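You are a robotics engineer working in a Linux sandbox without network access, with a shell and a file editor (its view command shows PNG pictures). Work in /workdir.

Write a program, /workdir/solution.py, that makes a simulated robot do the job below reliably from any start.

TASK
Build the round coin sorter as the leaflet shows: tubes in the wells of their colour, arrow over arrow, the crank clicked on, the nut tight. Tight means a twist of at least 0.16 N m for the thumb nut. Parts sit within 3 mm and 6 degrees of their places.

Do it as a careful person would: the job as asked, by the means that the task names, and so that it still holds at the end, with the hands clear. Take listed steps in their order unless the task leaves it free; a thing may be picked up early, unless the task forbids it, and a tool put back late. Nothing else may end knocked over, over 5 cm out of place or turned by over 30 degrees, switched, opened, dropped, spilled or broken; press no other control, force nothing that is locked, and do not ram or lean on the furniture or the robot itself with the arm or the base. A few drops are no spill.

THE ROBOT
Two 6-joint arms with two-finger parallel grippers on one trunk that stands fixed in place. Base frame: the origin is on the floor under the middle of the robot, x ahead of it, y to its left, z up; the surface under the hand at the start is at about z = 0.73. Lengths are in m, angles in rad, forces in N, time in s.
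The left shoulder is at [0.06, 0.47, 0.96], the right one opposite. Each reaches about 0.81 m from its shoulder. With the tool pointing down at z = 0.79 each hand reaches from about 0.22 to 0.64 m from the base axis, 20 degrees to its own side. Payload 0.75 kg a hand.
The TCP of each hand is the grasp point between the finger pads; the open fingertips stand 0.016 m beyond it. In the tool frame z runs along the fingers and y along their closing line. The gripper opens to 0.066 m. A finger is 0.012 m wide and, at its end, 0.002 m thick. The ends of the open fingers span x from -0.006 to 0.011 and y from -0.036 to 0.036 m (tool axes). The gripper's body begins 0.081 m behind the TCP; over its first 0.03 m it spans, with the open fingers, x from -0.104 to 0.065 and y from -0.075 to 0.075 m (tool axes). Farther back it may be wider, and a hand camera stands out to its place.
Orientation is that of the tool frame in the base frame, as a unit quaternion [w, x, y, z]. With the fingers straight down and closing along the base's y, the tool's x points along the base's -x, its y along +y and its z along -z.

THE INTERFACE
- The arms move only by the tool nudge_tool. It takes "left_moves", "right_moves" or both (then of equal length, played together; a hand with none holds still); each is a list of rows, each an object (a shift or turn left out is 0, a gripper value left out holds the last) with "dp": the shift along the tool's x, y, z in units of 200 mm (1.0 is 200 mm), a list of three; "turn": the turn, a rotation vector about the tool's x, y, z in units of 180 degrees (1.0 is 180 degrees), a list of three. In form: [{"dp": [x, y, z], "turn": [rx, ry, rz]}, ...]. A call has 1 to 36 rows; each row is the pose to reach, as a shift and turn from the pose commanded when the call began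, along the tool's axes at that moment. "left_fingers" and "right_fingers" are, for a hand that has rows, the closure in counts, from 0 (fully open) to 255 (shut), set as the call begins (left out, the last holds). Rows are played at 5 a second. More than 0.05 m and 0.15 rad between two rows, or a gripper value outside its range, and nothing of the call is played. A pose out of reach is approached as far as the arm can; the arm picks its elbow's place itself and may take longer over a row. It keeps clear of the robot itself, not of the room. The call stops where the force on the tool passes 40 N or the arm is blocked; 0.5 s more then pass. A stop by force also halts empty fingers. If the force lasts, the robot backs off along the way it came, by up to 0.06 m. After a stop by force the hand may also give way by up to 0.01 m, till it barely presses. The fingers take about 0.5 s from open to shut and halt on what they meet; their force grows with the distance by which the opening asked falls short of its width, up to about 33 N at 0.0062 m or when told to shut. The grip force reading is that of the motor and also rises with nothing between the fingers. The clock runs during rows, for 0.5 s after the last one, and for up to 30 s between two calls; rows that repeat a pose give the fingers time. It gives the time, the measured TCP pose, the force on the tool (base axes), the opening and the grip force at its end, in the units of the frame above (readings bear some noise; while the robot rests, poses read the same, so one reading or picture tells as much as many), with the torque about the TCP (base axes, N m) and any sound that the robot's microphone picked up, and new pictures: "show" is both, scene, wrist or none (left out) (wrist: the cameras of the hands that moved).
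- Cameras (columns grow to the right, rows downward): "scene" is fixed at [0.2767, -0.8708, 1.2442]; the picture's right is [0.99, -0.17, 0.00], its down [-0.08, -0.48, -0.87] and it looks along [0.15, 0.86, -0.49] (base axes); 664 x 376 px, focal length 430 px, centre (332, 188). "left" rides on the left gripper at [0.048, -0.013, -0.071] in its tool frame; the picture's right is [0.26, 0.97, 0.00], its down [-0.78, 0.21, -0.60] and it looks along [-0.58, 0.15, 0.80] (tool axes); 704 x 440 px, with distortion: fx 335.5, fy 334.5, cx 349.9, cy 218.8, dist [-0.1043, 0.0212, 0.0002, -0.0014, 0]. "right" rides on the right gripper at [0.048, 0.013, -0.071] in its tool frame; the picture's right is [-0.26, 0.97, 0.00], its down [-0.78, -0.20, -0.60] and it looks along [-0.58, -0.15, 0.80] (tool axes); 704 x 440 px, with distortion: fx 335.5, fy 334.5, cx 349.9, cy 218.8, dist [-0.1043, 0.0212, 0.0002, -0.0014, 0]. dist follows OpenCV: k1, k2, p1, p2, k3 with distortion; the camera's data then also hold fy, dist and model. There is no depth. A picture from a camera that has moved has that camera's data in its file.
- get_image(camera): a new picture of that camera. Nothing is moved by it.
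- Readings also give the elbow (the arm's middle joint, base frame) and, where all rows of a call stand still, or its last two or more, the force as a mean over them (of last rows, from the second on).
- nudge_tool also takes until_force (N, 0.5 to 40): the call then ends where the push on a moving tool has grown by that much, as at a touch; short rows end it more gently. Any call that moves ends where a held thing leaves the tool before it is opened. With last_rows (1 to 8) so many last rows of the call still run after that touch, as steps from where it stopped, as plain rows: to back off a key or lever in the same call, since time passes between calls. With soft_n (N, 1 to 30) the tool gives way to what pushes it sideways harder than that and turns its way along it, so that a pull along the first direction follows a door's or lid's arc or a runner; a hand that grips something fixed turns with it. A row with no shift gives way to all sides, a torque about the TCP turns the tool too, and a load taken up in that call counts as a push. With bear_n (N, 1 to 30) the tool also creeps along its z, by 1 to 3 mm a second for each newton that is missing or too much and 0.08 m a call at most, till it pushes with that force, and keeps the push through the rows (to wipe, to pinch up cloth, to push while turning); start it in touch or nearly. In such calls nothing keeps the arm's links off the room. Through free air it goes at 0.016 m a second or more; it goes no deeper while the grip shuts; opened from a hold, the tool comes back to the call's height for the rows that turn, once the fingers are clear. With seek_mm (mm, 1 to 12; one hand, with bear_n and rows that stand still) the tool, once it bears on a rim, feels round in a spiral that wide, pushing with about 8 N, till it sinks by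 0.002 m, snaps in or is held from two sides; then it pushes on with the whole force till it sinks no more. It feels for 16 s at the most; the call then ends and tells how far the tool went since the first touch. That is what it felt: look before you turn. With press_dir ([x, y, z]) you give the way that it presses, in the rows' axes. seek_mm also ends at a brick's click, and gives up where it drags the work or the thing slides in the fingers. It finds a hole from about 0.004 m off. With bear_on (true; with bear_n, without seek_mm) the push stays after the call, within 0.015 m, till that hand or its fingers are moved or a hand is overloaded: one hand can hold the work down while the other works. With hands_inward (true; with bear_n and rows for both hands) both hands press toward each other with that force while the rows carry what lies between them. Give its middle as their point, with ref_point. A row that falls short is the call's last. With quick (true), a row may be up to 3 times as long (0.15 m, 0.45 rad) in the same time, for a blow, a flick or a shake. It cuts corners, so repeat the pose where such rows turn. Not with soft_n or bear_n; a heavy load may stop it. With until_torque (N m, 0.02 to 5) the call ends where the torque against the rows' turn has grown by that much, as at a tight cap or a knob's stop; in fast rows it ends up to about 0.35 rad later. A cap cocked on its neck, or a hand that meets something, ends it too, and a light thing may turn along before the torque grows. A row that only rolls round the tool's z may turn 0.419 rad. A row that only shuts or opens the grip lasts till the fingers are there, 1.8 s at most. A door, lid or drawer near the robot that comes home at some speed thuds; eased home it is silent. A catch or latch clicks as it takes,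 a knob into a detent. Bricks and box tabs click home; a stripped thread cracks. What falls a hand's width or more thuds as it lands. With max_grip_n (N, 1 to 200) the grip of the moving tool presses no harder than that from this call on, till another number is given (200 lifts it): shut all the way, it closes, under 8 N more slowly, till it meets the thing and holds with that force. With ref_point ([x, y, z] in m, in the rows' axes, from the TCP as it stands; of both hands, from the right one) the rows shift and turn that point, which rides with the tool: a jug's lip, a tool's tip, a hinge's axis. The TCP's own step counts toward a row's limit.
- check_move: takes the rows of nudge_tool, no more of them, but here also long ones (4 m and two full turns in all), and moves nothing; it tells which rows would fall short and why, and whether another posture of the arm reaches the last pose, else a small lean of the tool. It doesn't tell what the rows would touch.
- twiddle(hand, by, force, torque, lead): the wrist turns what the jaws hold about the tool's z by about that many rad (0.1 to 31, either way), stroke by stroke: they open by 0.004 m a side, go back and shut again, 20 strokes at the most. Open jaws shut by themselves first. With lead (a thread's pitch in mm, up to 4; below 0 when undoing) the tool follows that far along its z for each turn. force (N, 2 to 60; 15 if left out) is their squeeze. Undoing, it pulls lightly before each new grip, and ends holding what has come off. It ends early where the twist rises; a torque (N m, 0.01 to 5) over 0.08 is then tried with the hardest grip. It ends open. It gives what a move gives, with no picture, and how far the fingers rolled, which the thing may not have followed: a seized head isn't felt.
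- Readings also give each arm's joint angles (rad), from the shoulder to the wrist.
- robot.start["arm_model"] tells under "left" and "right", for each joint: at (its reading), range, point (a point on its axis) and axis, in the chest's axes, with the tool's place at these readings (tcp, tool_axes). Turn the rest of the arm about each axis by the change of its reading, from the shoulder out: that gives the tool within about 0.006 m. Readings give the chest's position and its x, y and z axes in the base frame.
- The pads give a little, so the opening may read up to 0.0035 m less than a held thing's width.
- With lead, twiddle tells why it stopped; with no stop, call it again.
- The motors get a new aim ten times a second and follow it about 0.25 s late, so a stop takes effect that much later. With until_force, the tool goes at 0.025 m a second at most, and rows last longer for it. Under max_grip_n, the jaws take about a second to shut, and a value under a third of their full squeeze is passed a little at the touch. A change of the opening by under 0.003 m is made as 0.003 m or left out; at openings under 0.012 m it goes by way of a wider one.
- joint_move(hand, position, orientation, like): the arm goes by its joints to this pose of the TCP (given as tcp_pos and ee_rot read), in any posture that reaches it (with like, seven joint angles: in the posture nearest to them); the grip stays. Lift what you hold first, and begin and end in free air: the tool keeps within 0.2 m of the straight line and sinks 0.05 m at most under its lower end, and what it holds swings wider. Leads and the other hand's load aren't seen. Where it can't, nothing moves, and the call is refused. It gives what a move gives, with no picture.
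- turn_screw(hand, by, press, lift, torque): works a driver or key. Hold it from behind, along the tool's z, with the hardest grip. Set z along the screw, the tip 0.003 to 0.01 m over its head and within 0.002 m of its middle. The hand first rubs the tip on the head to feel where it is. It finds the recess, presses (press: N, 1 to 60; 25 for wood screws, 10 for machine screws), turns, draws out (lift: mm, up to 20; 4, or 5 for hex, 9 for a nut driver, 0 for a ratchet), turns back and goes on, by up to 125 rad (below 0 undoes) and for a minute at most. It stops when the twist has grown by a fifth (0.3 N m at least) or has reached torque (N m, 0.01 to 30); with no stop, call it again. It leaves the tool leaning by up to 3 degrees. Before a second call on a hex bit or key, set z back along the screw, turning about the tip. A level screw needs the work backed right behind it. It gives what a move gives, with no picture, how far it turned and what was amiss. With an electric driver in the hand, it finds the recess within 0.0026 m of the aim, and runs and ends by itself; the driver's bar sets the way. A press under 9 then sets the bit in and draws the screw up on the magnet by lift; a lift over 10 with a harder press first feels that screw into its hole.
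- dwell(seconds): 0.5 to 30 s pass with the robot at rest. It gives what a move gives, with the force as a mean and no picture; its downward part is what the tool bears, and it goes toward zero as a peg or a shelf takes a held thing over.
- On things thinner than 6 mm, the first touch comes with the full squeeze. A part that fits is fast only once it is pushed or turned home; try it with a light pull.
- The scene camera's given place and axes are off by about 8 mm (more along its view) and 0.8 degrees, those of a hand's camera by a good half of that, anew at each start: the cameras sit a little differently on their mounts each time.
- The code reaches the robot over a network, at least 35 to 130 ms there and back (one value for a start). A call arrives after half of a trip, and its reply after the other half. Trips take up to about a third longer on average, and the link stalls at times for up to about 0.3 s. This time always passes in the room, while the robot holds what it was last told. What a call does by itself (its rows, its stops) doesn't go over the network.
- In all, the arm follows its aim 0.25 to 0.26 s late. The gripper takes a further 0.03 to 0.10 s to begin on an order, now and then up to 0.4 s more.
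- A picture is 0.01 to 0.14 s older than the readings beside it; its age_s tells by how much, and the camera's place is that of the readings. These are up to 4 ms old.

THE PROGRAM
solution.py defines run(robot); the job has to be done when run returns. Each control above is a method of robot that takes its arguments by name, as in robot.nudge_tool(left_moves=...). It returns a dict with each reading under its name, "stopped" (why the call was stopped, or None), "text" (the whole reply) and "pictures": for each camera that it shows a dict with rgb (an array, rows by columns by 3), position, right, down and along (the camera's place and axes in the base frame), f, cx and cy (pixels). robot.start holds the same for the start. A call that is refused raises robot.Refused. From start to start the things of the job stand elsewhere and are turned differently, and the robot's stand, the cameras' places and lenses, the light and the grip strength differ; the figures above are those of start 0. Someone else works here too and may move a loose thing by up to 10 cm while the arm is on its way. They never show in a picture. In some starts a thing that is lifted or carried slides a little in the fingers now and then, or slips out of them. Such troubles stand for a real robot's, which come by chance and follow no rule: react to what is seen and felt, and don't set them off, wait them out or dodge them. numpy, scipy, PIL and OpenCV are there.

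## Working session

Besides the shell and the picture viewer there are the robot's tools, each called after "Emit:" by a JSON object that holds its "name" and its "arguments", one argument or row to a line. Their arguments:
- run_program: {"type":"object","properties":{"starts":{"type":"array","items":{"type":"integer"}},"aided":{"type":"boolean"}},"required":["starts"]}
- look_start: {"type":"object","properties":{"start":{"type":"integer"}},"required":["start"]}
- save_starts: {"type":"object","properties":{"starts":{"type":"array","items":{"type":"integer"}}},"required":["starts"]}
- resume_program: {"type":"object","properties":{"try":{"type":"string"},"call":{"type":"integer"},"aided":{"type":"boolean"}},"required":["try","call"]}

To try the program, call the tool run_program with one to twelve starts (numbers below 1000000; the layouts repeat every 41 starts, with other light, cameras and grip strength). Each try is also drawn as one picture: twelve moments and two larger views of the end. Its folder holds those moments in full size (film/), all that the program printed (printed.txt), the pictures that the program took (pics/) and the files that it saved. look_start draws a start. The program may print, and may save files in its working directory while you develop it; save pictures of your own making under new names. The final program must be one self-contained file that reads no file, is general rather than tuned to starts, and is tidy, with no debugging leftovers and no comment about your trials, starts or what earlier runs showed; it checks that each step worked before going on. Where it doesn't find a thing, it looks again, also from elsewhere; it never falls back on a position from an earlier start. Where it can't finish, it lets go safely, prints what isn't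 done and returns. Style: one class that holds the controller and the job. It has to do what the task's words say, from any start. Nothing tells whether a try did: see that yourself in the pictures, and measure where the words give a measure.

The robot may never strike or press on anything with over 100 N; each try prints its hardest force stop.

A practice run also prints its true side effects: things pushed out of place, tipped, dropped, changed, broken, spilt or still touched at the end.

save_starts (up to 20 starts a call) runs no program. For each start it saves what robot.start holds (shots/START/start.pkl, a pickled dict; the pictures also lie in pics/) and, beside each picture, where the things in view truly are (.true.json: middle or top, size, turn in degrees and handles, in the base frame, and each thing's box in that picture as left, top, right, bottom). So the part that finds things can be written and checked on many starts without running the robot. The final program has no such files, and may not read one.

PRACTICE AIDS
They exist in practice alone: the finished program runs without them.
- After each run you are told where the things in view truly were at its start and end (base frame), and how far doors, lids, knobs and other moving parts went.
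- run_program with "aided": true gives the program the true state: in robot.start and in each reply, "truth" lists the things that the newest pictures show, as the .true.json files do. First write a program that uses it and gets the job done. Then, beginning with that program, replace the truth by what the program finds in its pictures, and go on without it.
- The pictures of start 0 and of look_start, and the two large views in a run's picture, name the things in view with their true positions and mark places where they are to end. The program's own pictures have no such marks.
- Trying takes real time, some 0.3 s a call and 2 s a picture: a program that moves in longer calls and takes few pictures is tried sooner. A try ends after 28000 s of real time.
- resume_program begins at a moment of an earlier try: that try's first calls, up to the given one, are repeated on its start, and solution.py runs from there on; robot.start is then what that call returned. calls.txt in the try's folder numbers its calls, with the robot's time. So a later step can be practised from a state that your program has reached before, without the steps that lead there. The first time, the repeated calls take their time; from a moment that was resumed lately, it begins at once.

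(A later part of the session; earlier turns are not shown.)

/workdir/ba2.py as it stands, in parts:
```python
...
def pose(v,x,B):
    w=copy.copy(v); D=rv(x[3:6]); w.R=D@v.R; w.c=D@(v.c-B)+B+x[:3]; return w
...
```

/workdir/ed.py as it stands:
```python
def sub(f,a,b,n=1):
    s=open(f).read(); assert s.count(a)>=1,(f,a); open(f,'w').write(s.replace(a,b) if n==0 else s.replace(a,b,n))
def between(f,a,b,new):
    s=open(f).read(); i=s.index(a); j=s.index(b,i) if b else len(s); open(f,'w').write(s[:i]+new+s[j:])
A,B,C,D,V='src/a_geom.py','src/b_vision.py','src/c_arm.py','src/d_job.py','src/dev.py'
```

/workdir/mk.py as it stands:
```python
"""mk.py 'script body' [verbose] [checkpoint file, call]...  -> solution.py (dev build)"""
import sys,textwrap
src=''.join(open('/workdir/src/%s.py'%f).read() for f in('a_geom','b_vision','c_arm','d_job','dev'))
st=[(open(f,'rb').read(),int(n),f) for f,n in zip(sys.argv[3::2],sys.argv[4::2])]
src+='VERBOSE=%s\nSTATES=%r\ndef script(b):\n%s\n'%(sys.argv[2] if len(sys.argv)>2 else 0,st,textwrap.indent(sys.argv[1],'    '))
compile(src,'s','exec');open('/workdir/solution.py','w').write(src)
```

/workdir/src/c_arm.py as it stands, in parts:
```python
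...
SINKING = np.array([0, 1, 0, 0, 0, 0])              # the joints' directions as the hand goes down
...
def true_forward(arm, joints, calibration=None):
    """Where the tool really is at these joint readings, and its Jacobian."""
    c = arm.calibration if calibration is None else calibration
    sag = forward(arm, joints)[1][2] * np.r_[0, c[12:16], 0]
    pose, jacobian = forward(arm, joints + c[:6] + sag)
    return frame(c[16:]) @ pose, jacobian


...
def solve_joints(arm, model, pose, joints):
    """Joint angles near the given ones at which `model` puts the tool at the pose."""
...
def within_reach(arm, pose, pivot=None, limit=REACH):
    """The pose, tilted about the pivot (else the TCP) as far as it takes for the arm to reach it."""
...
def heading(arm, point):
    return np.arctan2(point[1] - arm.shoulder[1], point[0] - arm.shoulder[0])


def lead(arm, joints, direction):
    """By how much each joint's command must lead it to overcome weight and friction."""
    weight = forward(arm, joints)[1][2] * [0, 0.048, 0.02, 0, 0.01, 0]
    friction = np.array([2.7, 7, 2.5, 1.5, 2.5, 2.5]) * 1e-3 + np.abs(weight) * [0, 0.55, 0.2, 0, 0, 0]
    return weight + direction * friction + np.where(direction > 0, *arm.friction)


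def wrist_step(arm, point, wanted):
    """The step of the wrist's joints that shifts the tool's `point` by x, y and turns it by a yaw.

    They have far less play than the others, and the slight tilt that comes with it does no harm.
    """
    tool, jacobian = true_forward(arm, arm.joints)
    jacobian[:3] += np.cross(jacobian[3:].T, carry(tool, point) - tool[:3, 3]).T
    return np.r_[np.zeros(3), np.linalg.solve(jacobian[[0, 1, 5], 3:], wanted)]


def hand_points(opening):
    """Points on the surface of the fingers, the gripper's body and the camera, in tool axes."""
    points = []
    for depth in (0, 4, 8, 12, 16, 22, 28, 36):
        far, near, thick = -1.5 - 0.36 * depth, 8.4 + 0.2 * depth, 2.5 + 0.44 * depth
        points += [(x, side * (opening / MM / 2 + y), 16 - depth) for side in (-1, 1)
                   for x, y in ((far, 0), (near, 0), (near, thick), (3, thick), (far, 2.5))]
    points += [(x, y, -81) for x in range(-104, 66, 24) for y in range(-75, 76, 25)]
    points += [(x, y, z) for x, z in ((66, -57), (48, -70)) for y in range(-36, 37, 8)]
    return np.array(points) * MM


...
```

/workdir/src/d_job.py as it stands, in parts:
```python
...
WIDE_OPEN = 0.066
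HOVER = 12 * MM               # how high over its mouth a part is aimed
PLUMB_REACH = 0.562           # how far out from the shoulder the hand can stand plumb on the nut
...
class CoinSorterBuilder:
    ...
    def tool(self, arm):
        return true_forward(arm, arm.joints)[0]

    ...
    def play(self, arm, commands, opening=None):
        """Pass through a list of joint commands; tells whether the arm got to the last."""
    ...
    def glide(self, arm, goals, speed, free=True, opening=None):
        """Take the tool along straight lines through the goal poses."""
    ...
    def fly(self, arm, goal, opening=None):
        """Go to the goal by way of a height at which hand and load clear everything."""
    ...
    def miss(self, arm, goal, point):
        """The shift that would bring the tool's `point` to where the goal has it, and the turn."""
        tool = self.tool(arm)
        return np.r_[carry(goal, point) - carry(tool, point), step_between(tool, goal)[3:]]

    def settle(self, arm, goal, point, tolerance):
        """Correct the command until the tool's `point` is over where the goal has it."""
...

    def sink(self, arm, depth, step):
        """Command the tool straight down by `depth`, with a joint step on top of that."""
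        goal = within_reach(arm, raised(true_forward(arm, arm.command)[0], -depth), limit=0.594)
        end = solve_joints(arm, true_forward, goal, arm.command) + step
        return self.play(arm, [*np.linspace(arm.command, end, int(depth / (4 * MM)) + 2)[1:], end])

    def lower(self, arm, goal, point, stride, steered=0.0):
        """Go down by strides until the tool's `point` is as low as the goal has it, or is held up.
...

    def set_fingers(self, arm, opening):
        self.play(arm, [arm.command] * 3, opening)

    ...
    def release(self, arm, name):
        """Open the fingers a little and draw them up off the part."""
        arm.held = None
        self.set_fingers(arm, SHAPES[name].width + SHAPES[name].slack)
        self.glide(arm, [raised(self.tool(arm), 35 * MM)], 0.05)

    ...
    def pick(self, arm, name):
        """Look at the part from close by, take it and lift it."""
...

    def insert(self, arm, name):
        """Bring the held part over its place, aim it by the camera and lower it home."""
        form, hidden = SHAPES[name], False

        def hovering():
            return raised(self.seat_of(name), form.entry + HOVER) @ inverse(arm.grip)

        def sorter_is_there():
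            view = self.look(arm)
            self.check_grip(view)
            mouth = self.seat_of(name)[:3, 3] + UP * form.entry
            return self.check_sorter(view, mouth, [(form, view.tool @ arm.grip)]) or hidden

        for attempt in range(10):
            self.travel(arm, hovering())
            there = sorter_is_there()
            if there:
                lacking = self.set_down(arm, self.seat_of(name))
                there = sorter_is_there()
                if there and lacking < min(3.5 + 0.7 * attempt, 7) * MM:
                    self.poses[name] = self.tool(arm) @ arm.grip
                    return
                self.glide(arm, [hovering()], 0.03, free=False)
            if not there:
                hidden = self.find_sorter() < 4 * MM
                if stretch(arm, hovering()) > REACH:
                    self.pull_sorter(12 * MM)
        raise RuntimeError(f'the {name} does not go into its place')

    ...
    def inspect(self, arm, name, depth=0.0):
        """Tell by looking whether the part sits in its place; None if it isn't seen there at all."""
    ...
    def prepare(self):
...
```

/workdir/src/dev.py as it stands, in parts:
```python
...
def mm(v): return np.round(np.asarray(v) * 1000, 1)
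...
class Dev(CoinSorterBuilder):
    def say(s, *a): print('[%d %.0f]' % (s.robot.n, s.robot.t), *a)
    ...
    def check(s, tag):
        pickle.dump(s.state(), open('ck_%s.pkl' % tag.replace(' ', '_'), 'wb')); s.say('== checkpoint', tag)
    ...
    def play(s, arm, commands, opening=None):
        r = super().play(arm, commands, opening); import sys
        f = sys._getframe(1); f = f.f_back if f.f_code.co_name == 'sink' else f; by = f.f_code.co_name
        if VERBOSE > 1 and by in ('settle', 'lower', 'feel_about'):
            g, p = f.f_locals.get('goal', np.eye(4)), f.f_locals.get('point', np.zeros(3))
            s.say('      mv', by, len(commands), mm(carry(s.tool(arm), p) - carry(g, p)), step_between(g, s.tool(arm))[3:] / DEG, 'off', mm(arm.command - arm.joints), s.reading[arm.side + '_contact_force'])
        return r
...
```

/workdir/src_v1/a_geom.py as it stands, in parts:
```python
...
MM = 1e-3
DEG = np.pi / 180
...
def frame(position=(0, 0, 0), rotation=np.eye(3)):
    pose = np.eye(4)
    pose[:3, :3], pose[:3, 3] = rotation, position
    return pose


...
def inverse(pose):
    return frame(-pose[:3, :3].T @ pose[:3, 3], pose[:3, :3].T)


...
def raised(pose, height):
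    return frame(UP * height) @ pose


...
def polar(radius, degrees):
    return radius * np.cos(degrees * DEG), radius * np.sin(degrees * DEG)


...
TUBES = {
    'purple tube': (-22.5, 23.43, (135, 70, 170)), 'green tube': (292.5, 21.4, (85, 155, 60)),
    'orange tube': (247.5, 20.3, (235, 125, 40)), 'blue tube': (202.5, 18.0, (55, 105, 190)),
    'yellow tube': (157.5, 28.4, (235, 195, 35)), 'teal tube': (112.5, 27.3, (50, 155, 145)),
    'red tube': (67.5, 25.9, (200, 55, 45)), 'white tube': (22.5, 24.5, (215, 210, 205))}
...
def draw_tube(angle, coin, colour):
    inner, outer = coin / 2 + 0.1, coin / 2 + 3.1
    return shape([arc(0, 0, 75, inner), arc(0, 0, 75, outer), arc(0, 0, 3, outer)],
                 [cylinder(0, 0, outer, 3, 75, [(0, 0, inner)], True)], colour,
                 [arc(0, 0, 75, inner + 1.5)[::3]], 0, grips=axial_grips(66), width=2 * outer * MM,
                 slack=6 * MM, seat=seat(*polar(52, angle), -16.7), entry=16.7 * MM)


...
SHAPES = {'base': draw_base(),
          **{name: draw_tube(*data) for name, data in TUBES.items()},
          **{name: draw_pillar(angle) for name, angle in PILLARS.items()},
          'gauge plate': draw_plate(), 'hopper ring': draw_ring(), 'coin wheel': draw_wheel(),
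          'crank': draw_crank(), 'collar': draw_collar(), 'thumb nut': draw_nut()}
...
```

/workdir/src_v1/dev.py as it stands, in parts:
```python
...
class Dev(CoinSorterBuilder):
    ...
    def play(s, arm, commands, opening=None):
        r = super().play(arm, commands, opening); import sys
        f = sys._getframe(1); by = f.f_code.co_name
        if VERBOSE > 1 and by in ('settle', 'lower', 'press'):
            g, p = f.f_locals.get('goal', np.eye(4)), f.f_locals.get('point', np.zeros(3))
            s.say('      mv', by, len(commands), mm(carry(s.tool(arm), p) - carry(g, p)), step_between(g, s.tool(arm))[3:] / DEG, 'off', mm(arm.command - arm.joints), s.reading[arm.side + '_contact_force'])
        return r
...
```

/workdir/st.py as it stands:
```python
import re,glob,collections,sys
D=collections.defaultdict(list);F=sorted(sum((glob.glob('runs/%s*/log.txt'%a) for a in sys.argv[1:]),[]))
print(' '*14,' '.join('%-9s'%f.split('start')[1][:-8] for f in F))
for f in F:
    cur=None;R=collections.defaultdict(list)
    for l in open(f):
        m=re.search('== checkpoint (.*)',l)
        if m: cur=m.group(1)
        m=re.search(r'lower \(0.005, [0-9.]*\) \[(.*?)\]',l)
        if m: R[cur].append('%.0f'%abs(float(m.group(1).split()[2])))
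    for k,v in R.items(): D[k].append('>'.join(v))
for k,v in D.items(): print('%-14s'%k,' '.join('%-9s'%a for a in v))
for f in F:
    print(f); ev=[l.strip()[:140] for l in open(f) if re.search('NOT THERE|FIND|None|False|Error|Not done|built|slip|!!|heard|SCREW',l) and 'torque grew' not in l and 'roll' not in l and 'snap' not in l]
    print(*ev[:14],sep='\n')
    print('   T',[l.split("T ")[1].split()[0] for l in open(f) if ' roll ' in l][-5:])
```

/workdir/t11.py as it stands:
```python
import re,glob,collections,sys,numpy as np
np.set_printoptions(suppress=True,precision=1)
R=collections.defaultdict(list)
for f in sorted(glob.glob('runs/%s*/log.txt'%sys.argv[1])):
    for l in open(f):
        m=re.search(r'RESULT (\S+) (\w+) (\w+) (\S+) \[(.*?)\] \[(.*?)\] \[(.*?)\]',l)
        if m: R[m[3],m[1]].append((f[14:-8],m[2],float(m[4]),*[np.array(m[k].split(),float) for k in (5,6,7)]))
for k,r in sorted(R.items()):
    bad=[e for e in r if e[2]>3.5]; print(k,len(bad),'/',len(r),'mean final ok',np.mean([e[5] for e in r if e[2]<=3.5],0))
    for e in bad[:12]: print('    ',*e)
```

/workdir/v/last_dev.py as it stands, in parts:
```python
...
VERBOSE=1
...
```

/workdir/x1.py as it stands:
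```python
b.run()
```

Emit:
{"name": "run_program", "arguments": {
  "starts": [12,15,18,17]
}}

```text
start 12: the program ran to its end; ended at 1643 s after 1278 calls; force stops 0; side effects: cs tube2 is still touched; picture: runs/025_start12/film.png
truly, at the start (base frame, m): round coin sorter base middle [0.507, -0.047, 0.741], turned -92.0 degrees; five pence tube middle [0.45, 0.328, 0.771], turned -90.0 degrees; one penny tube middle [0.37, 0.394, 0.771], turned -90.0 degrees; twenty pence tube middle [0.45, 0.196, 0.771], turned -90.0 degrees; one pound tube middle [0.37, 0.262, 0.771], turned -90.0 degrees; ten pence tube middle [0.45, 0.394, 0.771], turned -90.0 degrees; two pence tube middle [0.37, 0.328, 0.771], turned -90.0 degrees; fifty pence tube middle [0.37, 0.196, 0.771], turned -90.0 degrees; two pound tube middle [0.45, 0.262, 0.771], turned -90.0 degrees; pillar middle [0.555, 0.25, 0.78], turned -90.0 degrees; pillar middle [0.62, 0.25, 0.78], turned -90.0 degrees; pillar middle [0.555, 0.19, 0.78], turned -90.0 degrees; pillar middle [0.62, 0.19, 0.78], turned -90.0 degrees; gauge plate middle [0.562, -0.303, 0.766], turned -92.0 degrees; hopper ring middle [0.385, -0.4, 0.746], turned -92.0 degrees; coin wheel middle [0.59, 0.357, 0.747], turned -90.0 degrees
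truly, at the end (base frame, m): round coin sorter base middle [0.397, 0.027, 0.741], turned -96.0 degrees; twenty pence tube middle [0.415, -0.023, 0.804], turned -90.0 degrees; ten pence tube middle [0.448, 0.042, 0.773], turned -111.0 degrees; fifty pence tube middle [0.37, 0.196, 0.771], turned -90.0 degrees; two pound tube middle [0.353, 0.052, 0.773], turned -91.0 degrees; pillar middle [0.555, 0.25, 0.78], turned -90.0 degrees; pillar middle [0.62, 0.25, 0.78], turned -90.0 degrees; pillar middle [0.555, 0.19, 0.78], turned -90.0 degrees; pillar middle [0.62, 0.19, 0.78], turned -90.0 degrees; gauge plate middle [0.562, -0.303, 0.766], turned -92.0 degrees; hopper ring middle [0.385, -0.4, 0.746], turned -92.0 degrees; coin wheel middle [0.59, 0.357, 0.747], turned -90.0 degrees; collar middle [0.355, -0.257, 0.739], turned -92.0 degrees; crank middle [0.434, -0.265, 0.754], turned -92.0 degrees; thumb nut middle [0.564, -0.443, 0.741], turned -92.0 degrees; hopper tray middle [0.477, -0.351, 0.736], turned -92.0 degrees
FAILED RuntimeError('the green tube does not go into its place')
real 1799 s built 3

start 15: the program ran to its end; ended at 393 s after 261 calls; force stops 0; side effects: cs tube7 is still touched; picture: runs/025_start15/film.png
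truly, at the start (base frame, m): round coin sorter base middle [0.434, -0.028, 0.741], turned -101.0 degrees; five pence tube middle [0.4, 0.328, 0.771], turned -90.0 degrees; one penny tube middle [0.32, 0.394, 0.771], turned -90.0 degrees; twenty pence tube middle [0.4, 0.196, 0.771], turned -90.0 degrees; one pound tube middle [0.32, 0.262, 0.771], turned -90.0 degrees; ten pence tube middle [0.4, 0.394, 0.771], turned -90.0 degrees; two pence tube middle [0.32, 0.328, 0.771], turned -90.0 degrees; fifty pence tube middle [0.32, 0.196, 0.771], turned -90.0 degrees; two pound tube middle [0.4, 0.262, 0.771], turned -90.0 degrees; pillar middle [0.505, 0.25, 0.78], turned -90.0 degrees; pillar middle [0.57, 0.25, 0.78], turned -90.0 degrees; pillar middle [0.505, 0.19, 0.78], turned -90.0 degrees; pillar middle [0.57, 0.19, 0.78], turned -90.0 degrees; gauge plate middle [0.514, -0.249, 0.766], turned -92.0 degrees; hopper ring middle [0.337, -0.346, 0.746], turned -92.0 degrees; coin wheel middle [0.54, 0.357, 0.747], turned -90.0 degrees
truly, at the end (base frame, m): round coin sorter base middle [0.36, 0.012, 0.741], turned -98.0 degrees; five pence tube middle [0.4, 0.328, 0.771], turned -90.0 degrees; one penny tube middle [0.32, 0.394, 0.771], turned -90.0 degrees; twenty pence tube middle [0.4, 0.196, 0.771], turned -90.0 degrees; one pound tube middle [0.32, 0.262, 0.771], turned -90.0 degrees; ten pence tube middle [0.4, 0.394, 0.771], turned -90.0 degrees; two pence tube middle [0.32, 0.328, 0.771], turned -90.0 degrees; fifty pence tube middle [0.32, 0.196, 0.771], turned -90.0 degrees; two pound tube middle [0.317, 0.039, 0.801], turned -92.0 degrees; pillar middle [0.505, 0.25, 0.78], turned -90.0 degrees; pillar middle [0.57, 0.25, 0.78], turned -90.0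 degrees; pillar middle [0.505, 0.19, 0.78], turned -90.0 degrees; pillar middle [0.57, 0.19, 0.78], turned -90.0 degrees; gauge plate middle [0.514, -0.249, 0.766], turned -92.0 degrees; hopper ring middle [0.337, -0.346, 0.746], turned -92.0 degrees; coin wheel middle [0.54, 0.357, 0.747], turned -90.0 degrees
FAILED RuntimeError('the yellow tube does not go into its place')
real 500 s built 1

start 18: the program ran to its end; ended at 1295 s after 1001 calls; force stops 0; side effects: none; picture: runs/025_start18/film.png
truly, at the start (base frame, m): round coin sorter base middle [0.506, -0.041, 0.741], turned -94.0 degrees; five pence tube middle [0.45, 0.328, 0.771], turned -90.0 degrees; one penny tube middle [0.37, 0.394, 0.771], turned -90.0 degrees; twenty pence tube middle [0.45, 0.196, 0.771], turned -90.0 degrees; one pound tube middle [0.37, 0.262, 0.771], turned -90.0 degrees; ten pence tube middle [0.45, 0.394, 0.771], turned -90.0 degrees; two pence tube middle [0.37, 0.328, 0.771], turned -90.0 degrees; fifty pence tube middle [0.37, 0.196, 0.771], turned -90.0 degrees; two pound tube middle [0.45, 0.262, 0.771], turned -90.0 degrees; pillar middle [0.555, 0.25, 0.78], turned -90.0 degrees; pillar middle [0.62, 0.25, 0.78], turned -90.0 degrees; pillar middle [0.555, 0.19, 0.78], turned -90.0 degrees; pillar middle [0.62, 0.19, 0.78], turned -90.0 degrees; gauge plate middle [0.568, -0.25, 0.766], turned -91.0 degrees; hopper ring middle [0.393, -0.35, 0.746], turned -91.0 degrees; coin wheel middle [0.59, 0.357, 0.747], turned -90.0 degrees
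truly, at the end (base frame, m): round coin sorter base middle [0.416, 0.025, 0.741], turned -94.0 degrees; five pence tube middle [0.45, 0.328, 0.771], turned -90.0 degrees; one penny tube middle [0.37, 0.394, 0.771], turned -90.0 degrees; twenty pence tube middle [0.435, -0.024, 0.773], turned -89.0 degrees; one pound tube middle [0.37, 0.262, 0.771], turned -90.0 degrees; ten pence tube middle [0.467, 0.042, 0.773], turned -97.0 degrees; two pence tube middle [0.37, 0.328, 0.771], turned -90.0 degrees; fifty pence tube middle [0.37, 0.196, 0.771], turned -90.0 degrees; two pound tube middle [0.371, 0.048, 0.773], turned -89.0 degrees; pillar middle [0.555, 0.25, 0.78], turned -90.0 degrees; pillar middle [0.352, -0.033, 0.784], turned -97.0 degrees; pillar middle [0.555, 0.19, 0.78], turned -90.0 degrees; pillar middle [0.62, 0.19, 0.78], turned -90.0 degrees; gauge plate middle [0.568, -0.25, 0.766], turned -91.0 degrees; hopper ring middle [0.393, -0.35, 0.746], turned -91.0 degrees; coin wheel middle [0.59, 0.357, 0.747], turned -90.0 degrees
real 1424 s built 5

start 17: the program ran to its end; ended at 497 s after 318 calls; force stops 0; side effects: cs tube7 is still touched; picture: runs/025_start17/film.png
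truly, at the start (base frame, m): round coin sorter base middle [0.407, -0.073, 0.741], turned -89.0 degrees; five pence tube middle [0.35, 0.278, 0.771], turned -90.0 degrees; one penny tube middle [0.27, 0.344, 0.771], turned -90.0 degrees; twenty pence tube middle [0.35, 0.146, 0.771], turned -90.0 degrees; one pound tube middle [0.27, 0.212, 0.771], turned -90.0 degrees; ten pence tube middle [0.35, 0.344, 0.771], turned -90.0 degrees; two pence tube middle [0.27, 0.278, 0.771], turned -90.0 degrees; fifty pence tube middle [0.27, 0.146, 0.771], turned -90.0 degrees; two pound tube middle [0.35, 0.212, 0.771], turned -90.0 degrees; pillar middle [0.455, 0.2, 0.78], turned -90.0 degrees; pillar middle [0.52, 0.2, 0.78], turned -90.0 degrees; pillar middle [0.455, 0.14, 0.78], turned -90.0 degrees; pillar middle [0.52, 0.14, 0.78], turned -90.0 degrees; gauge plate middle [0.474, -0.296, 0.766], turned -90.0 degrees; hopper ring middle [0.301, -0.399, 0.746], turned -90.0 degrees; coin wheel middle [0.49, 0.307, 0.747], turned -90.0 degrees
truly, at the end (base frame, m): round coin sorter base middle [0.318, -0.004, 0.741], turned -94.0 degrees; five pence tube middle [0.35, 0.278, 0.771], turned -90.0 degrees; twenty pence tube middle [0.35, 0.146, 0.771], turned -90.0 degrees; ten pence tube middle [0.35, 0.344, 0.771], turned -90.0 degrees; two pence tube middle [0.27, 0.278, 0.771], turned -90.0 degrees; fifty pence tube middle [0.27, 0.146, 0.771], turned -90.0 degrees; two pound tube middle [0.275, 0.02, 0.801], turned -98.0 degrees; pillar middle [0.455, 0.2, 0.78], turned -90.0 degrees; pillar middle [0.52, 0.2, 0.78], turned -90.0 degrees; pillar middle [0.455, 0.14, 0.78], turned -90.0 degrees; pillar middle [0.52, 0.14, 0.78], turned -90.0 degrees; gauge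 plate middle [0.474, -0.296, 0.766], turned -90.0 degrees; hopper ring middle [0.301, -0.399, 0.746], turned -90.0 degrees; coin wheel middle [0.49, 0.307, 0.747], turned -90.0 degrees; collar middle [0.265, -0.257, 0.739], turned -90.0 degrees; crank middle [0.345, -0.263, 0.754], turned -90.0 degrees
FAILED RuntimeError('the yellow tube does not go into its place')
real 668 s built 1
```

```bash
cd /workdir && python3 t11.py 025
```

```text
('pillar', '1.2') 0 / 4 mean final ok [ 0.2 -1.   0.4]
('pillar', '2.0') 0 / 4 mean final ok [ 0.2 -0.8  0.4]
('pillar', '2.8') 2 / 6 mean final ok [ 0.6 -1.2  0.3]
     18 third 13.0 [-1.  -0.8 14. ] [-1.  -0.8 14. ] [ 1.4 -3.5 12.8]
     18 third 13.0 [-0.6  0.6 15.6] [-0.6  0.6 15.6] [ 2.5 -2.4 13.1]
('tube', '1.2') 14 / 40 mean final ok [ 0.9 -0.6  0.3]
     12 yellow 11.0 [-0.7 -0.7 15. ] [-0.7 -0.7 15. ] [ 1.9 -2.4 11.3]
     12 white 11.0 [-0.5  0.2 15.1] [-0.5  0.2 15.1] [ 1.3 -1.3 11.2]
     12 white 11.0 [-0.2  1.  12.4] [-0.2  1.  12.4] [ 2.1 -1.9 11.2]
     12 white 15.0 [-0.6  0.1 15.9] [-0.6  0.1 15.9] [ 0.9 -0.6 15.5]
     12 green 10.0 [ 0.   0.2 13.9] [ 0.   0.2 13.9] [ 2.8 -1.9 10. ]
     12 green 10.0 [-0.5 -0.4 14.2] [-0.5 -0.4 14.2] [ 1.8 -2.9 10.4]
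     12 green 11.0 [-0.2 -0.7 14.4] [-0.2 -0.7 14.4] [ 1.5 -1.2 10.7]
     15 yellow 11.0 [ 0.3 -0.8 11.3] [ 0.3 -0.8 11.3] [ 1.3 -1.9 11. ]
     15 yellow 11.0 [ 0.2 -1.  14.5] [ 0.2 -1.  14.5] [ 2.3 -1.6 11.4]
     18 yellow 11.0 [-0.  -1.1 13.4] [-0.  -1.1 13.4] [ 0.3 -1.  10.9]
     18 yellow 9.0 [-0.3  0.5 14.4] [-0.3  0.5 14.4] [ 4.3 -4.   8.9]
     18 green 10.0 [ 0.1  1.1 15. ] [ 0.1  1.1 15. ] [ 2.9 -1.6  9.6]
('tube', '2.0') 32 / 57 mean final ok [ 1.2 -1.   0.4]
     12 yellow 10.0 [ 0.7 -0.7 11.9] [ 0.7 -0.7 11.9] [ 4.  -4.1 10.3]
     12 yellow 11.0 [ 0.5  0.  14.6] [ 0.5  0.  14.6] [ 2.3 -2.6 10.8]
     12 white 12.0 [-0.3  0.4 13.2] [-0.3  0.4 13.2] [-0.6  1.  11.9]
     12 white 15.0 [ 0.8 -0.3 15.6] [ 0.8 -0.3 15.6] [ 3.2 -3.5 15.1]
     12 white 15.0 [ 0.5 -0.4 15.5] [ 0.5 -0.4 15.5] [ 2.5 -2.4 15.2]
     12 white 11.0 [ 1.   0.1 11.6] [ 1.   0.1 11.6] [ 1.7 -1.  11.1]
     12 white 11.0 [ 0.2 -0.6 14.9] [ 0.2 -0.6 14.9] [ 3.  -3.3 11.1]
     12 white 11.0 [ 0.4  0.7 12.2] [ 0.4  0.7 12.2] [ 2.8 -1.8 11.4]
     12 white 11.0 [ 1.2 -0.3 12. ] [ 1.2 -0.3 12. ] [ 3.4 -2.8 10.9]
     12 white 12.0 [ 0.3 -0.8 15. ] [ 0.3 -0.8 15. ] [ 1.5 -1.5 11.6]
     12 white 12.0 [ 0.6  0.2 14.9] [ 0.6  0.2 14.9] [ 1.9 -1.  11.7]
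     12 green 10.0 [ 0.6 -0.6 13.8] [ 0.6 -0.6 13.8] [ 3.  -3.3 10. ]
('tube', '2.8') 61 / 84 mean final ok [ 1.5 -1.3  0.4]
     12 yellow 11.0 [ 0.8 -0.8 14.4] [ 0.8 -0.8 14.4] [ 2.7 -2.2 11.3]
     12 yellow 11.0 [ 0.2 -0.3 14.3] [ 0.2 -0.3 14.3] [ 1.3 -1.3 11.2]
     12 yellow 11.0 [ 0.5 -0.8 14.3] [ 0.5 -0.8 14.3] [ 2.5 -2.7 10.8]
     12 yellow 12.0 [-0.5  0.4 13.4] [-0.5  0.4 13.4] [ 1.8 -1.2 11.7]
     12 yellow 15.0 [ 0.8 -0.6 16. ] [ 0.8 -0.6 16. ] [ 1.8 -2.7 15.3]
     12 yellow 11.0 [ 0.2  0.4 11.4] [ 0.2  0.4 11.4] [ 1.8 -1.4 10.7]
     12 yellow 11.0 [ 0.4 -0.5 15.2] [ 0.4 -0.5 15.2] [ 1.8 -1.4 11.4]
     12 yellow 16.0 [ 0.3 -0.4 15.6] [ 0.3 -0.4 15.6] [ 0.2 -0.6 15.5]
     12 yellow 15.0 [ 0.6 -0.8 15.5] [ 0.6 -0.8 15.5] [ 0.9 -1.2 15.4]
     12 yellow 12.0 [ 0.7 -0.9 14.2] [ 0.7 -0.9 14.2] [ 1.8 -1.4 11.8]
     12 yellow 12.0 [ 0.9 -0.5 13.6] [ 0.9 -0.5 13.6] [ 0.6 -0.2 11.8]
     12 yellow 11.0 [ 0.6 -1.1 14.1] [ 0.6 -1.1 14.1] [ 2.3 -2.6 11.1]
```

```bash
cd /workdir && cat > x3.py <<'E'
global VERBOSE
def sway_down(self, arm, point, depth, radius, rows=32):
    start = arm.command + (arm.joints + lead(arm, arm.joints, SINKING) - arm.command) * SINKING
    end = start - SINKING * depth / true_forward(arm, arm.joints)[1][2, 1]
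    cs = [c + wrist_step(arm, point, [*polar(radius * min(i / 3, 1, (rows - i) / 3), 60 * i), 0]) for i, c in enumerate(np.linspace(start, end, rows + 1))]
    self.play(arm, cs[1:] + [end])
def set_down(self, arm, pose):
    entry, foot = (12.0 * MM if arm.held in TUBES else 13.5 * MM), arm.grip[:3, 3]
    goal = frame([*polar((0.7 if self.mode in 'BD' else 0) * MM, heading(arm, pose[:3, 3]) / DEG), 0]) @ pose @ inverse(arm.grip)
    self.settle(arm, raised(goal, SHAPES[arm.held].entry + HOVER), foot, 3 * MM)
    self.lower(arm, raised(goal, entry + 1.5 * MM), foot, 4 * MM)
    self.settle(arm, raised(goal, entry + 1.5 * MM), foot, 0.9 * MM)
    m = self.miss(arm, goal, foot)
    if self.mode == 'B': sway_down(self, arm, foot, -m[2] - entry + 3.5 * MM, 2.5 * MM)
    if self.mode == 'D': sway_down(self, arm, foot, -m[2] - entry + 3.5 * MM, 0 * MM, 4)
    m2 = self.miss(arm, goal, foot)
    lacking = self.lower(arm, goal, foot, 4 * MM, entry + 5 * MM)
    self.say('RESULT', self.mode, arm.held, '%.0f' % (lacking / MM), mm(-m[:3]), mm(-m2[:3]), mm(-self.miss(arm, goal, foot)[:3]))
    return lacking
Dev.set_down = set_down
b.prepare(); left = b.arms[1]; b.check('prepared')
rng = np.random.default_rng(1)
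for name in 'yellow tube', 'white tube', 'green tube', 'third pillar':
    if not (b.pick(left, name) or b.pick(left, name)): continue
    for k in range(12):
        b.mode = 'ABD'[k % 3]; b.insert(left, name)
        if k < 11:
            b.glide(left, [raised(b.tool(left), 0.03)], 0.03, free=False)
            b.fly(left, frame(np.r_[rng.uniform(-.04, .04), rng.uniform(0.02, .1), 0.1]) @ b.tool(left))
    b.release(left, name); b.inspect(left, name); b.built.append(name)
E
python3 mk.py "$(cat x3.py)" 1
```

```text
(no output)
```

Emit:
{"name": "run_program", "arguments": {
  "starts": [12,15,19,17]
}}

```text
start 12: the program ran to its end; ended at 1302 s after 854 calls; force stops 0; side effects: none; picture: runs/026_start12/film.png
truly, at the start (base frame, m): round coin sorter base middle [0.507, -0.047, 0.741], turned -92.0 degrees; five pence tube middle [0.45, 0.328, 0.771], turned -90.0 degrees; one penny tube middle [0.37, 0.394, 0.771], turned -90.0 degrees; twenty pence tube middle [0.45, 0.196, 0.771], turned -90.0 degrees; one pound tube middle [0.37, 0.262, 0.771], turned -90.0 degrees; ten pence tube middle [0.45, 0.394, 0.771], turned -90.0 degrees; two pence tube middle [0.37, 0.328, 0.771], turned -90.0 degrees; fifty pence tube middle [0.37, 0.196, 0.771], turned -90.0 degrees; two pound tube middle [0.45, 0.262, 0.771], turned -90.0 degrees; pillar middle [0.555, 0.25, 0.78], turned -90.0 degrees; pillar middle [0.62, 0.25, 0.78], turned -90.0 degrees; pillar middle [0.555, 0.19, 0.78], turned -90.0 degrees; pillar middle [0.62, 0.19, 0.78], turned -90.0 degrees; gauge plate middle [0.562, -0.303, 0.766], turned -92.0 degrees; hopper ring middle [0.385, -0.4, 0.746], turned -92.0 degrees; coin wheel middle [0.59, 0.357, 0.747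], turned -90.0 degrees
truly, at the end (base frame, m): round coin sorter base middle [0.386, 0.015, 0.741], turned -95.0 degrees; five pence tube middle [0.45, 0.328, 0.771], turned -90.0 degrees; one penny tube middle [0.37, 0.394, 0.771], turned -90.0 degrees; twenty pence tube middle [0.405, -0.035, 0.773], turned -90.0 degrees; ten pence tube middle [0.438, 0.03, 0.773], turned -110.0 degrees; two pence tube middle [0.37, 0.328, 0.771], turned -90.0 degrees; fifty pence tube middle [0.37, 0.196, 0.771], turned -90.0 degrees; two pound tube middle [0.342, 0.038, 0.773], turned -90.0 degrees; pillar middle [0.555, 0.25, 0.78], turned -90.0 degrees; pillar middle [0.322, -0.043, 0.784], turned -100.0 degrees; pillar middle [0.555, 0.19, 0.78], turned -90.0 degrees; pillar middle [0.62, 0.19, 0.78], turned -90.0 degrees; gauge plate middle [0.562, -0.303, 0.766], turned -92.0 degrees; hopper ring middle [0.385, -0.4, 0.746], turned -92.0 degrees; coin wheel middle [0.59, 0.357, 0.747], turned -90.0 degrees; collar middle [0.355, -0.257, 0.739], turned -92.0 degrees
real 1264 s built 5

start 15: the program ran to its end; ended at 1458 s after 1048 calls; force stops 0; side effects: none; picture: runs/026_start15/film.png
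truly, at the start (base frame, m): round coin sorter base middle [0.434, -0.028, 0.741], turned -101.0 degrees; five pence tube middle [0.4, 0.328, 0.771], turned -90.0 degrees; one penny tube middle [0.32, 0.394, 0.771], turned -90.0 degrees; twenty pence tube middle [0.4, 0.196, 0.771], turned -90.0 degrees; one pound tube middle [0.32, 0.262, 0.771], turned -90.0 degrees; ten pence tube middle [0.4, 0.394, 0.771], turned -90.0 degrees; two pence tube middle [0.32, 0.328, 0.771], turned -90.0 degrees; fifty pence tube middle [0.32, 0.196, 0.771], turned -90.0 degrees; two pound tube middle [0.4, 0.262, 0.771], turned -90.0 degrees; pillar middle [0.505, 0.25, 0.78], turned -90.0 degrees; pillar middle [0.57, 0.25, 0.78], turned -90.0 degrees; pillar middle [0.505, 0.19, 0.78], turned -90.0 degrees; pillar middle [0.57, 0.19, 0.78], turned -90.0 degrees; gauge plate middle [0.514, -0.249, 0.766], turned -92.0 degrees; hopper ring middle [0.337, -0.346, 0.746], turned -92.0 degrees; coin wheel middle [0.54, 0.357, 0.747], turned -90.0 degrees
truly, at the end (base frame, m): round coin sorter base middle [0.357, 0.015, 0.741], turned -96.0 degrees; five pence tube middle [0.4, 0.328, 0.771], turned -90.0 degrees; one penny tube middle [0.32, 0.394, 0.771], turned -90.0 degrees; twenty pence tube middle [0.374, -0.035, 0.773], turned -91.0 degrees; one pound tube middle [0.32, 0.262, 0.771], turned -90.0 degrees; ten pence tube middle [0.409, 0.03, 0.773], turned -81.0 degrees; two pence tube middle [0.32, 0.328, 0.771], turned -90.0 degrees; fifty pence tube middle [0.32, 0.196, 0.771], turned -90.0 degrees; two pound tube middle [0.314, 0.04, 0.773], turned -91.0 degrees; pillar middle [0.505, 0.25, 0.78], turned -90.0 degrees; pillar middle [0.291, -0.04, 0.784], turned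 -103.0 degrees; pillar middle [0.505, 0.19, 0.78], turned -90.0 degrees; pillar middle [0.57, 0.19, 0.78], turned -90.0 degrees; gauge plate middle [0.514, -0.249, 0.766], turned -92.0 degrees; hopper ring middle [0.337, -0.346, 0.746], turned -92.0 degrees; coin wheel middle [0.54, 0.357, 0.747], turned -90.0 degrees
real 1424 s built 5

start 19: the program ran to its end; ended at 1309 s after 914 calls; force stops 0; side effects: none; picture: runs/026_start19/film.png
truly, at the start (base frame, m): round coin sorter base middle [0.47, 0.001, 0.741], turned -91.0 degrees; five pence tube middle [0.4, 0.378, 0.771], turned -90.0 degrees; one penny tube middle [0.32, 0.444, 0.771], turned -90.0 degrees; twenty pence tube middle [0.4, 0.246, 0.771], turned -90.0 degrees; one pound tube middle [0.32, 0.312, 0.771], turned -90.0 degrees; ten pence tube middle [0.4, 0.444, 0.771], turned -90.0 degrees; two pence tube middle [0.32, 0.378, 0.771], turned -90.0 degrees; fifty pence tube middle [0.32, 0.246, 0.771], turned -90.0 degrees; two pound tube middle [0.4, 0.312, 0.771], turned -90.0 degrees; pillar middle [0.505, 0.3, 0.78], turned -90.0 degrees; pillar middle [0.57, 0.3, 0.78], turned -90.0 degrees; pillar middle [0.505, 0.24, 0.78], turned -90.0 degrees; pillar middle [0.57, 0.24, 0.78], turned -90.0 degrees; gauge plate middle [0.515, -0.225, 0.766], turned -93.0 degrees; hopper ring middle [0.336, -0.318, 0.746], turned -93.0 degrees; coin wheel middle [0.54, 0.407, 0.747], turned -90.0 degrees
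truly, at the end (base frame, m): round coin sorter base middle [0.351, 0.014, 0.741], turned -90.0 degrees; five pence tube middle [0.4, 0.378, 0.771], turned -90.0 degrees; one penny tube middle [0.32, 0.444, 0.771], turned -90.0 degrees; twenty pence tube middle [0.373, -0.033, 0.773], turned -104.0 degrees; one pound tube middle [0.32, 0.312, 0.771], turned -90.0 degrees; ten pence tube middle [0.401, 0.035, 0.773], turned -75.0 degrees; two pence tube middle [0.32, 0.378, 0.771], turned -90.0 degrees; fifty pence tube middle [0.32, 0.246, 0.771], turned -90.0 degrees; two pound tube middle [0.305, 0.034, 0.773], turned -85.0 degrees; pillar middle [0.505, 0.3, 0.78], turned -90.0 degrees; pillar middle [0.291, -0.048, 0.784], turned -95.0 degrees; pillar middle [0.505, 0.24, 0.78], turned -90.0 degrees; pillar middle [0.57, 0.24, 0.78], turned -90.0 degrees; gauge plate middle [0.515, -0.225, 0.766], turned -93.0 degrees; hopper ring middle [0.336, -0.318, 0.746], turned -93.0 degrees; coin wheel middle [0.54, 0.407, 0.747], turned -90.0 degrees
real 1274 s built 5

start 17: the program ran to its end; ended at 1371 s after 924 calls; force stops 0; side effects: none; picture: runs/026_start17/film.png
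truly, at the start (base frame, m): round coin sorter base middle [0.407, -0.073, 0.741], turned -89.0 degrees; five pence tube middle [0.35, 0.278, 0.771], turned -90.0 degrees; one penny tube middle [0.27, 0.344, 0.771], turned -90.0 degrees; twenty pence tube middle [0.35, 0.146, 0.771], turned -90.0 degrees; one pound tube middle [0.27, 0.212, 0.771], turned -90.0 degrees; ten pence tube middle [0.35, 0.344, 0.771], turned -90.0 degrees; two pence tube middle [0.27, 0.278, 0.771], turned -90.0 degrees; fifty pence tube middle [0.27, 0.146, 0.771], turned -90.0 degrees; two pound tube middle [0.35, 0.212, 0.771], turned -90.0 degrees; pillar middle [0.455, 0.2, 0.78], turned -90.0 degrees; pillar middle [0.52, 0.2, 0.78], turned -90.0 degrees; pillar middle [0.455, 0.14, 0.78], turned -90.0 degrees; pillar middle [0.52, 0.14, 0.78], turned -90.0 degrees; gauge plate middle [0.474, -0.296, 0.766], turned -90.0 degrees; hopper ring middle [0.301, -0.399, 0.746], turned -90.0 degrees; coin wheel middle [0.49, 0.307, 0.747], turned -90.0 degrees
truly, at the end (base frame, m): round coin sorter base middle [0.319, -0.004, 0.741], turned -94.0 degrees; five pence tube middle [0.35, 0.278, 0.771], turned -90.0 degrees; one penny tube middle [0.27, 0.344, 0.771], turned -90.0 degrees; twenty pence tube middle [0.337, -0.053, 0.773], turned -98.0 degrees; one pound tube middle [0.27, 0.212, 0.771], turned -90.0 degrees; ten pence tube middle [0.37, 0.013, 0.773], turned -88.0 degrees; two pence tube middle [0.27, 0.278, 0.771], turned -90.0 degrees; fifty pence tube middle [0.27, 0.146, 0.771], turned -90.0 degrees; two pound tube middle [0.275, 0.019, 0.773], turned -99.0 degrees; pillar middle [0.455, 0.2, 0.78], turned -90.0 degrees; pillar middle [0.255, -0.062, 0.784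], turned -87.0 degrees; pillar middle [0.455, 0.14, 0.78], turned -90.0 degrees; pillar middle [0.52, 0.14, 0.78], turned -90.0 degrees; gauge plate middle [0.474, -0.296, 0.766], turned -90.0 degrees; hopper ring middle [0.301, -0.399, 0.746], turned -90.0 degrees; coin wheel middle [0.49, 0.307, 0.747], turned -90.0 degrees
real 1398 s built 5
```

```bash
cd /workdir && python3 t11.py 026
```

```text
('pillar', 'A') 1 / 17 mean final ok [-0.1 -0.2  0.1]
     15 third 13.0 [-0.4 -3.4 15.3] [-0.4 -3.4 15.3] [ 1.5 -5.9 13.2]
('pillar', 'B') 0 / 16 mean final ok [-0.9  1.3  0.5]
('pillar', 'D') 1 / 17 mean final ok [-0.5  0.6  0.3]
     15 third 13.0 [ 2.2 -2.5 15.2] [ 1.8 -1.8 13.1] [ 2.5 -2.6 13.3]
('tube', 'A') 22 / 70 mean final ok [ 0.  -0.2  0.6]
     12 yellow 10.0 [-0.7  0.5 11.7] [-0.7  0.5 11.7] [ 1.7 -1.1 10.4]
     12 yellow 11.0 [-0.3 -0.2 13. ] [-0.3 -0.2 13. ] [ 0.2 -0.5 11.5]
     12 yellow 11.0 [ 0.4 -0.2 13. ] [ 0.4 -0.2 13. ] [ 0.4 -0.4 11.3]
     12 white 11.0 [-0.6  0.1 12.2] [-0.6  0.1 12.2] [ 0.7 -0.7 11.4]
     12 green 10.0 [-0.5  0.1 13.6] [-0.5  0.1 13.6] [ 2.3 -2.3 10. ]
     15 yellow 11.0 [-0.4 -0.4 11.4] [-0.4 -0.4 11.4] [ 1.7 -1.8 10.8]
     15 yellow 11.0 [-0.5  0.6 14.4] [-0.5  0.6 14.4] [ 3.  -2.3 10.8]
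     15 white 10.0 [ 0.  -0.2 14. ] [ 0.  -0.2 14. ] [ 3.6 -2.6 10.3]
     15 white 11.0 [-0.2 -0.1 13.1] [-0.2 -0.1 13.1] [ 0.5 -1.4 11.2]
     15 white 10.0 [-0.   0.8 14.1] [-0.   0.8 14.1] [ 2.6 -1.8 10.4]
     15 green 11.0 [ 2.  -3.1 14.2] [ 2.  -3.1 14.2] [ 4.3 -5.  10.8]
     15 green 11.0 [ 0.3 -0.3 12.8] [ 0.3 -0.3 12.8] [ 0.4 -0.5 11.5]
('tube', 'B') 7 / 55 mean final ok [-0.9  1.3  0.6]
     12 yellow 11.0 [ 0.  -0.2 11.3] [ 1.6 -1.3 11.4] [ 4.4 -3.3 11.1]
     12 white 12.0 [ 0.6 -0.3 13.9] [ 1.3 -0.8 11.5] [ 4.  -2.4 11.5]
     12 white 11.0 [-0.6  0.  11.2] [ 0.9 -1.  11.1] [ 1.2 -1.2 11. ]
     15 yellow 10.0 [-0.6  0.6 13.8] [-0.2 -0.2 11.2] [ 1.9 -2.1 10.5]
     17 yellow 11.0 [ 0.1 -0.7 11.4] [ 0.2 -0.7 11.4] [ 1.6 -2.7 11.4]
     17 white 12.0 [-0.2  0.6 11.7] [ 0.1 -0.7 11.5] [ 0.1 -0.9 11.5]
     19 white 12.0 [ 0.3 -0.5 12.5] [ 0.8 -1.  11.7] [ 1.8 -1.9 11.6]
('tube', 'D') 22 / 70 mean final ok [-0.5  0.8  0.6]
     12 white 11.0 [ 0.3 -0.1 11.3] [ 0.5 -0.2 11.3] [ 1.4 -1.1 11.5]
     12 white 11.0 [ 0.2 -0.8 13.8] [ 1.1 -0.7 11. ] [ 1.9 -1.7 11.4]
     15 yellow 11.0 [-0.7  0.4 13.6] [-0.4  0.5 11.5] [ 1.7 -1.1 10.7]
     15 yellow 11.0 [-0.1  0.7 14.5] [-0.3  0.6 11.4] [ 1.3 -0.9 11.1]
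     15 white 11.0 [-0.2 -0.9 12.8] [-0.1 -0.8 11.3] [ 1.1 -1.7 11.2]
     15 green 15.0 [ 3.3 -3.5 15.2] [ 3.3 -3.8 15.4] [ 4.6 -5.4 15.2]
     15 green 11.0 [-0.2 -0.7 12.4] [ 0.2  0.8 11. ] [ 0.6 -0.4 10.9]
     15 green 11.0 [ 0.1  0.9 13. ] [ 0.   0.9 11.1] [ 0.2  0.8 11.1]
     15 green 11.0 [ 0.2  0.5 12.6] [ 0.7 -0.1 10.9] [ 1.8 -1.7 10.9]
     17 yellow 11.0 [ 0.1  0.6 12.8] [ 0.4  0.1 11.2] [ 0.8 -0.4 11.1]
     17 white 12.0 [-0.1 -0.3 13.1] [ 0.3 -0.5 11.8] [ 0.2 -0.7 11.7]
     17 white 11.0 [-0.1  0.5 12.7] [-0.3  0.5 11.6] [ 1.6 -1.3 11. ]
```

```bash
cd /workdir && python3 - <<'E'
from ed import *
between(D,"    def sink(","    def set_fingers",'''    def about_to_sink(self, arm):
        """The arm's command, with the shoulder's friction taken up for a move downward."""
        return arm.command + (arm.joints + lead(arm, arm.joints, SINKING) - arm.command) * SINKING

    def lower(self, arm, goal, point, stride, steer=True):
        """Go down by strides until the tool's `point` is as low as the goal has it, or is held up.

        With `steer`, the wrist keeps it over its place on the way. Returns the height that lacks.
        """
        command, miss = self.about_to_sink(arm), self.miss(arm, goal, point)
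        commanded = -miss[2]
        while -miss[2] > 1.2 * MM and -miss[2] - commanded < 6 * MM:
            depth = min(-miss[2], stride)
            below = within_reach(arm, raised(true_forward(arm, command)[0], -depth), limit=0.594)
            command = (solve_joints(arm, true_forward, below, command)
                       + steer * 0.8 * wrist_step(arm, point, miss[[0, 1, 5]]))
            going = self.play(arm, [*np.linspace(arm.command, command, int(depth / (4 * MM)) + 2)[1:],
                                    command])
            miss, commanded = self.miss(arm, goal, point), commanded - depth
            if not going:
                break
        return -miss[2]

    def feel_in(self, arm, mouth, point):
        """Take the tool's `point` through the mouth of a close fit, slowly and in small circles.

        Only the shoulder goes down: the other joints would push aside what lands on the rim.
        """
        sinking = point_jacobian(arm, point)[:3] @ SINKING
        above = frame(sinking / sinking[2] * 3 * MM) @ mouth
        self.lower(arm, above, point, 4 * MM)
        self.settle(arm, above, point, 1 * MM)
        depth = 3.5 * MM - self.miss(arm, mouth, point)[2]
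        start, shares = self.about_to_sink(arm), np.linspace(0, 1, 35)[1:]
        circles = [polar(2.5 * MM * min(10 * s, 1, 10 - 10 * s), 6 * 360 * s) for s in shares]
        commands = [start - SINKING * share * depth / sinking[2] + wrist_step(arm, point, [x, y, 0])
                    for share, (x, y) in zip(shares, circles)]
        self.play(arm, commands + commands[-1:])

''')
between(C,"def wrist_step","def hand_points",'''def point_jacobian(arm, point):
    """How each joint shifts the tool's `point` and turns the tool."""
    tool, jacobian = true_forward(arm, arm.joints)
    jacobian[:3] += np.cross(jacobian[3:].T, tool[:3, :3] @ point).T
    return jacobian


def wrist_step(arm, point, wanted):
    """The step of the wrist's joints that shifts the tool's `point` by x, y and turns it by a yaw.

    They have far less play than the others, and the slight tilt that comes with it does no harm.
    """
    return np.r_[np.zeros(3), np.linalg.solve(point_jacobian(arm, point)[[0, 1, 5], 3:], wanted)]


''')
between(D,"    def set_down(","    def insert(",'''    def set_down(self, arm, pose):
        """Steer the held part down into this pose from just above; returns the height that lacks."""
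        entry, foot, goal = SHAPES[arm.held].entry, arm.grip[:3, 3], pose @ inverse(arm.grip)
        self.settle(arm, raised(goal, entry + HOVER), foot, 3 * MM)
        self.feel_in(arm, raised(goal, entry), foot)
        return self.lower(arm, goal, foot, 5 * MM, steer=False)

''')
sub(A,"entry=16.7 * MM","entry=12 * MM")
sub(D,"HOVER = 12 * MM ","HOVER = 14 * MM ")
sub(V,"f = sys._getframe(1); f = f.f_back if f.f_code.co_name == 'sink' else f; by","f = sys._getframe(1); by")
sub('st.py',"lower \\(0.005, [0-9.]*\\)","lower \\(0.005,\\)")
E
grep -n "entry" src/d_job.py | head -20; python3 mk.py "$(cat x1.py)" 1
```

```text
540:        entry, foot, goal = SHAPES[arm.held].entry, arm.grip[:3, 3], pose @ inverse(arm.grip)
541:        self.settle(arm, raised(goal, entry + HOVER), foot, 3 * MM)
542:        self.feel_in(arm, raised(goal, entry), foot)
550:            return raised(self.seat_of(name), form.entry + HOVER) @ inverse(arm.grip)
555:            mouth = self.seat_of(name)[:3, 3] + UP * form.entry
644:                       for height in np.arange(0, form.entry + 4 * MM, 4 * MM)
658:        mouth = raised(self.seat_of(name), SHAPES[name].entry)
720:            self.travel(arm, raised(self.poses[name], SHAPES[name].entry + HOVER) @ inverse(arm.grip))
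```

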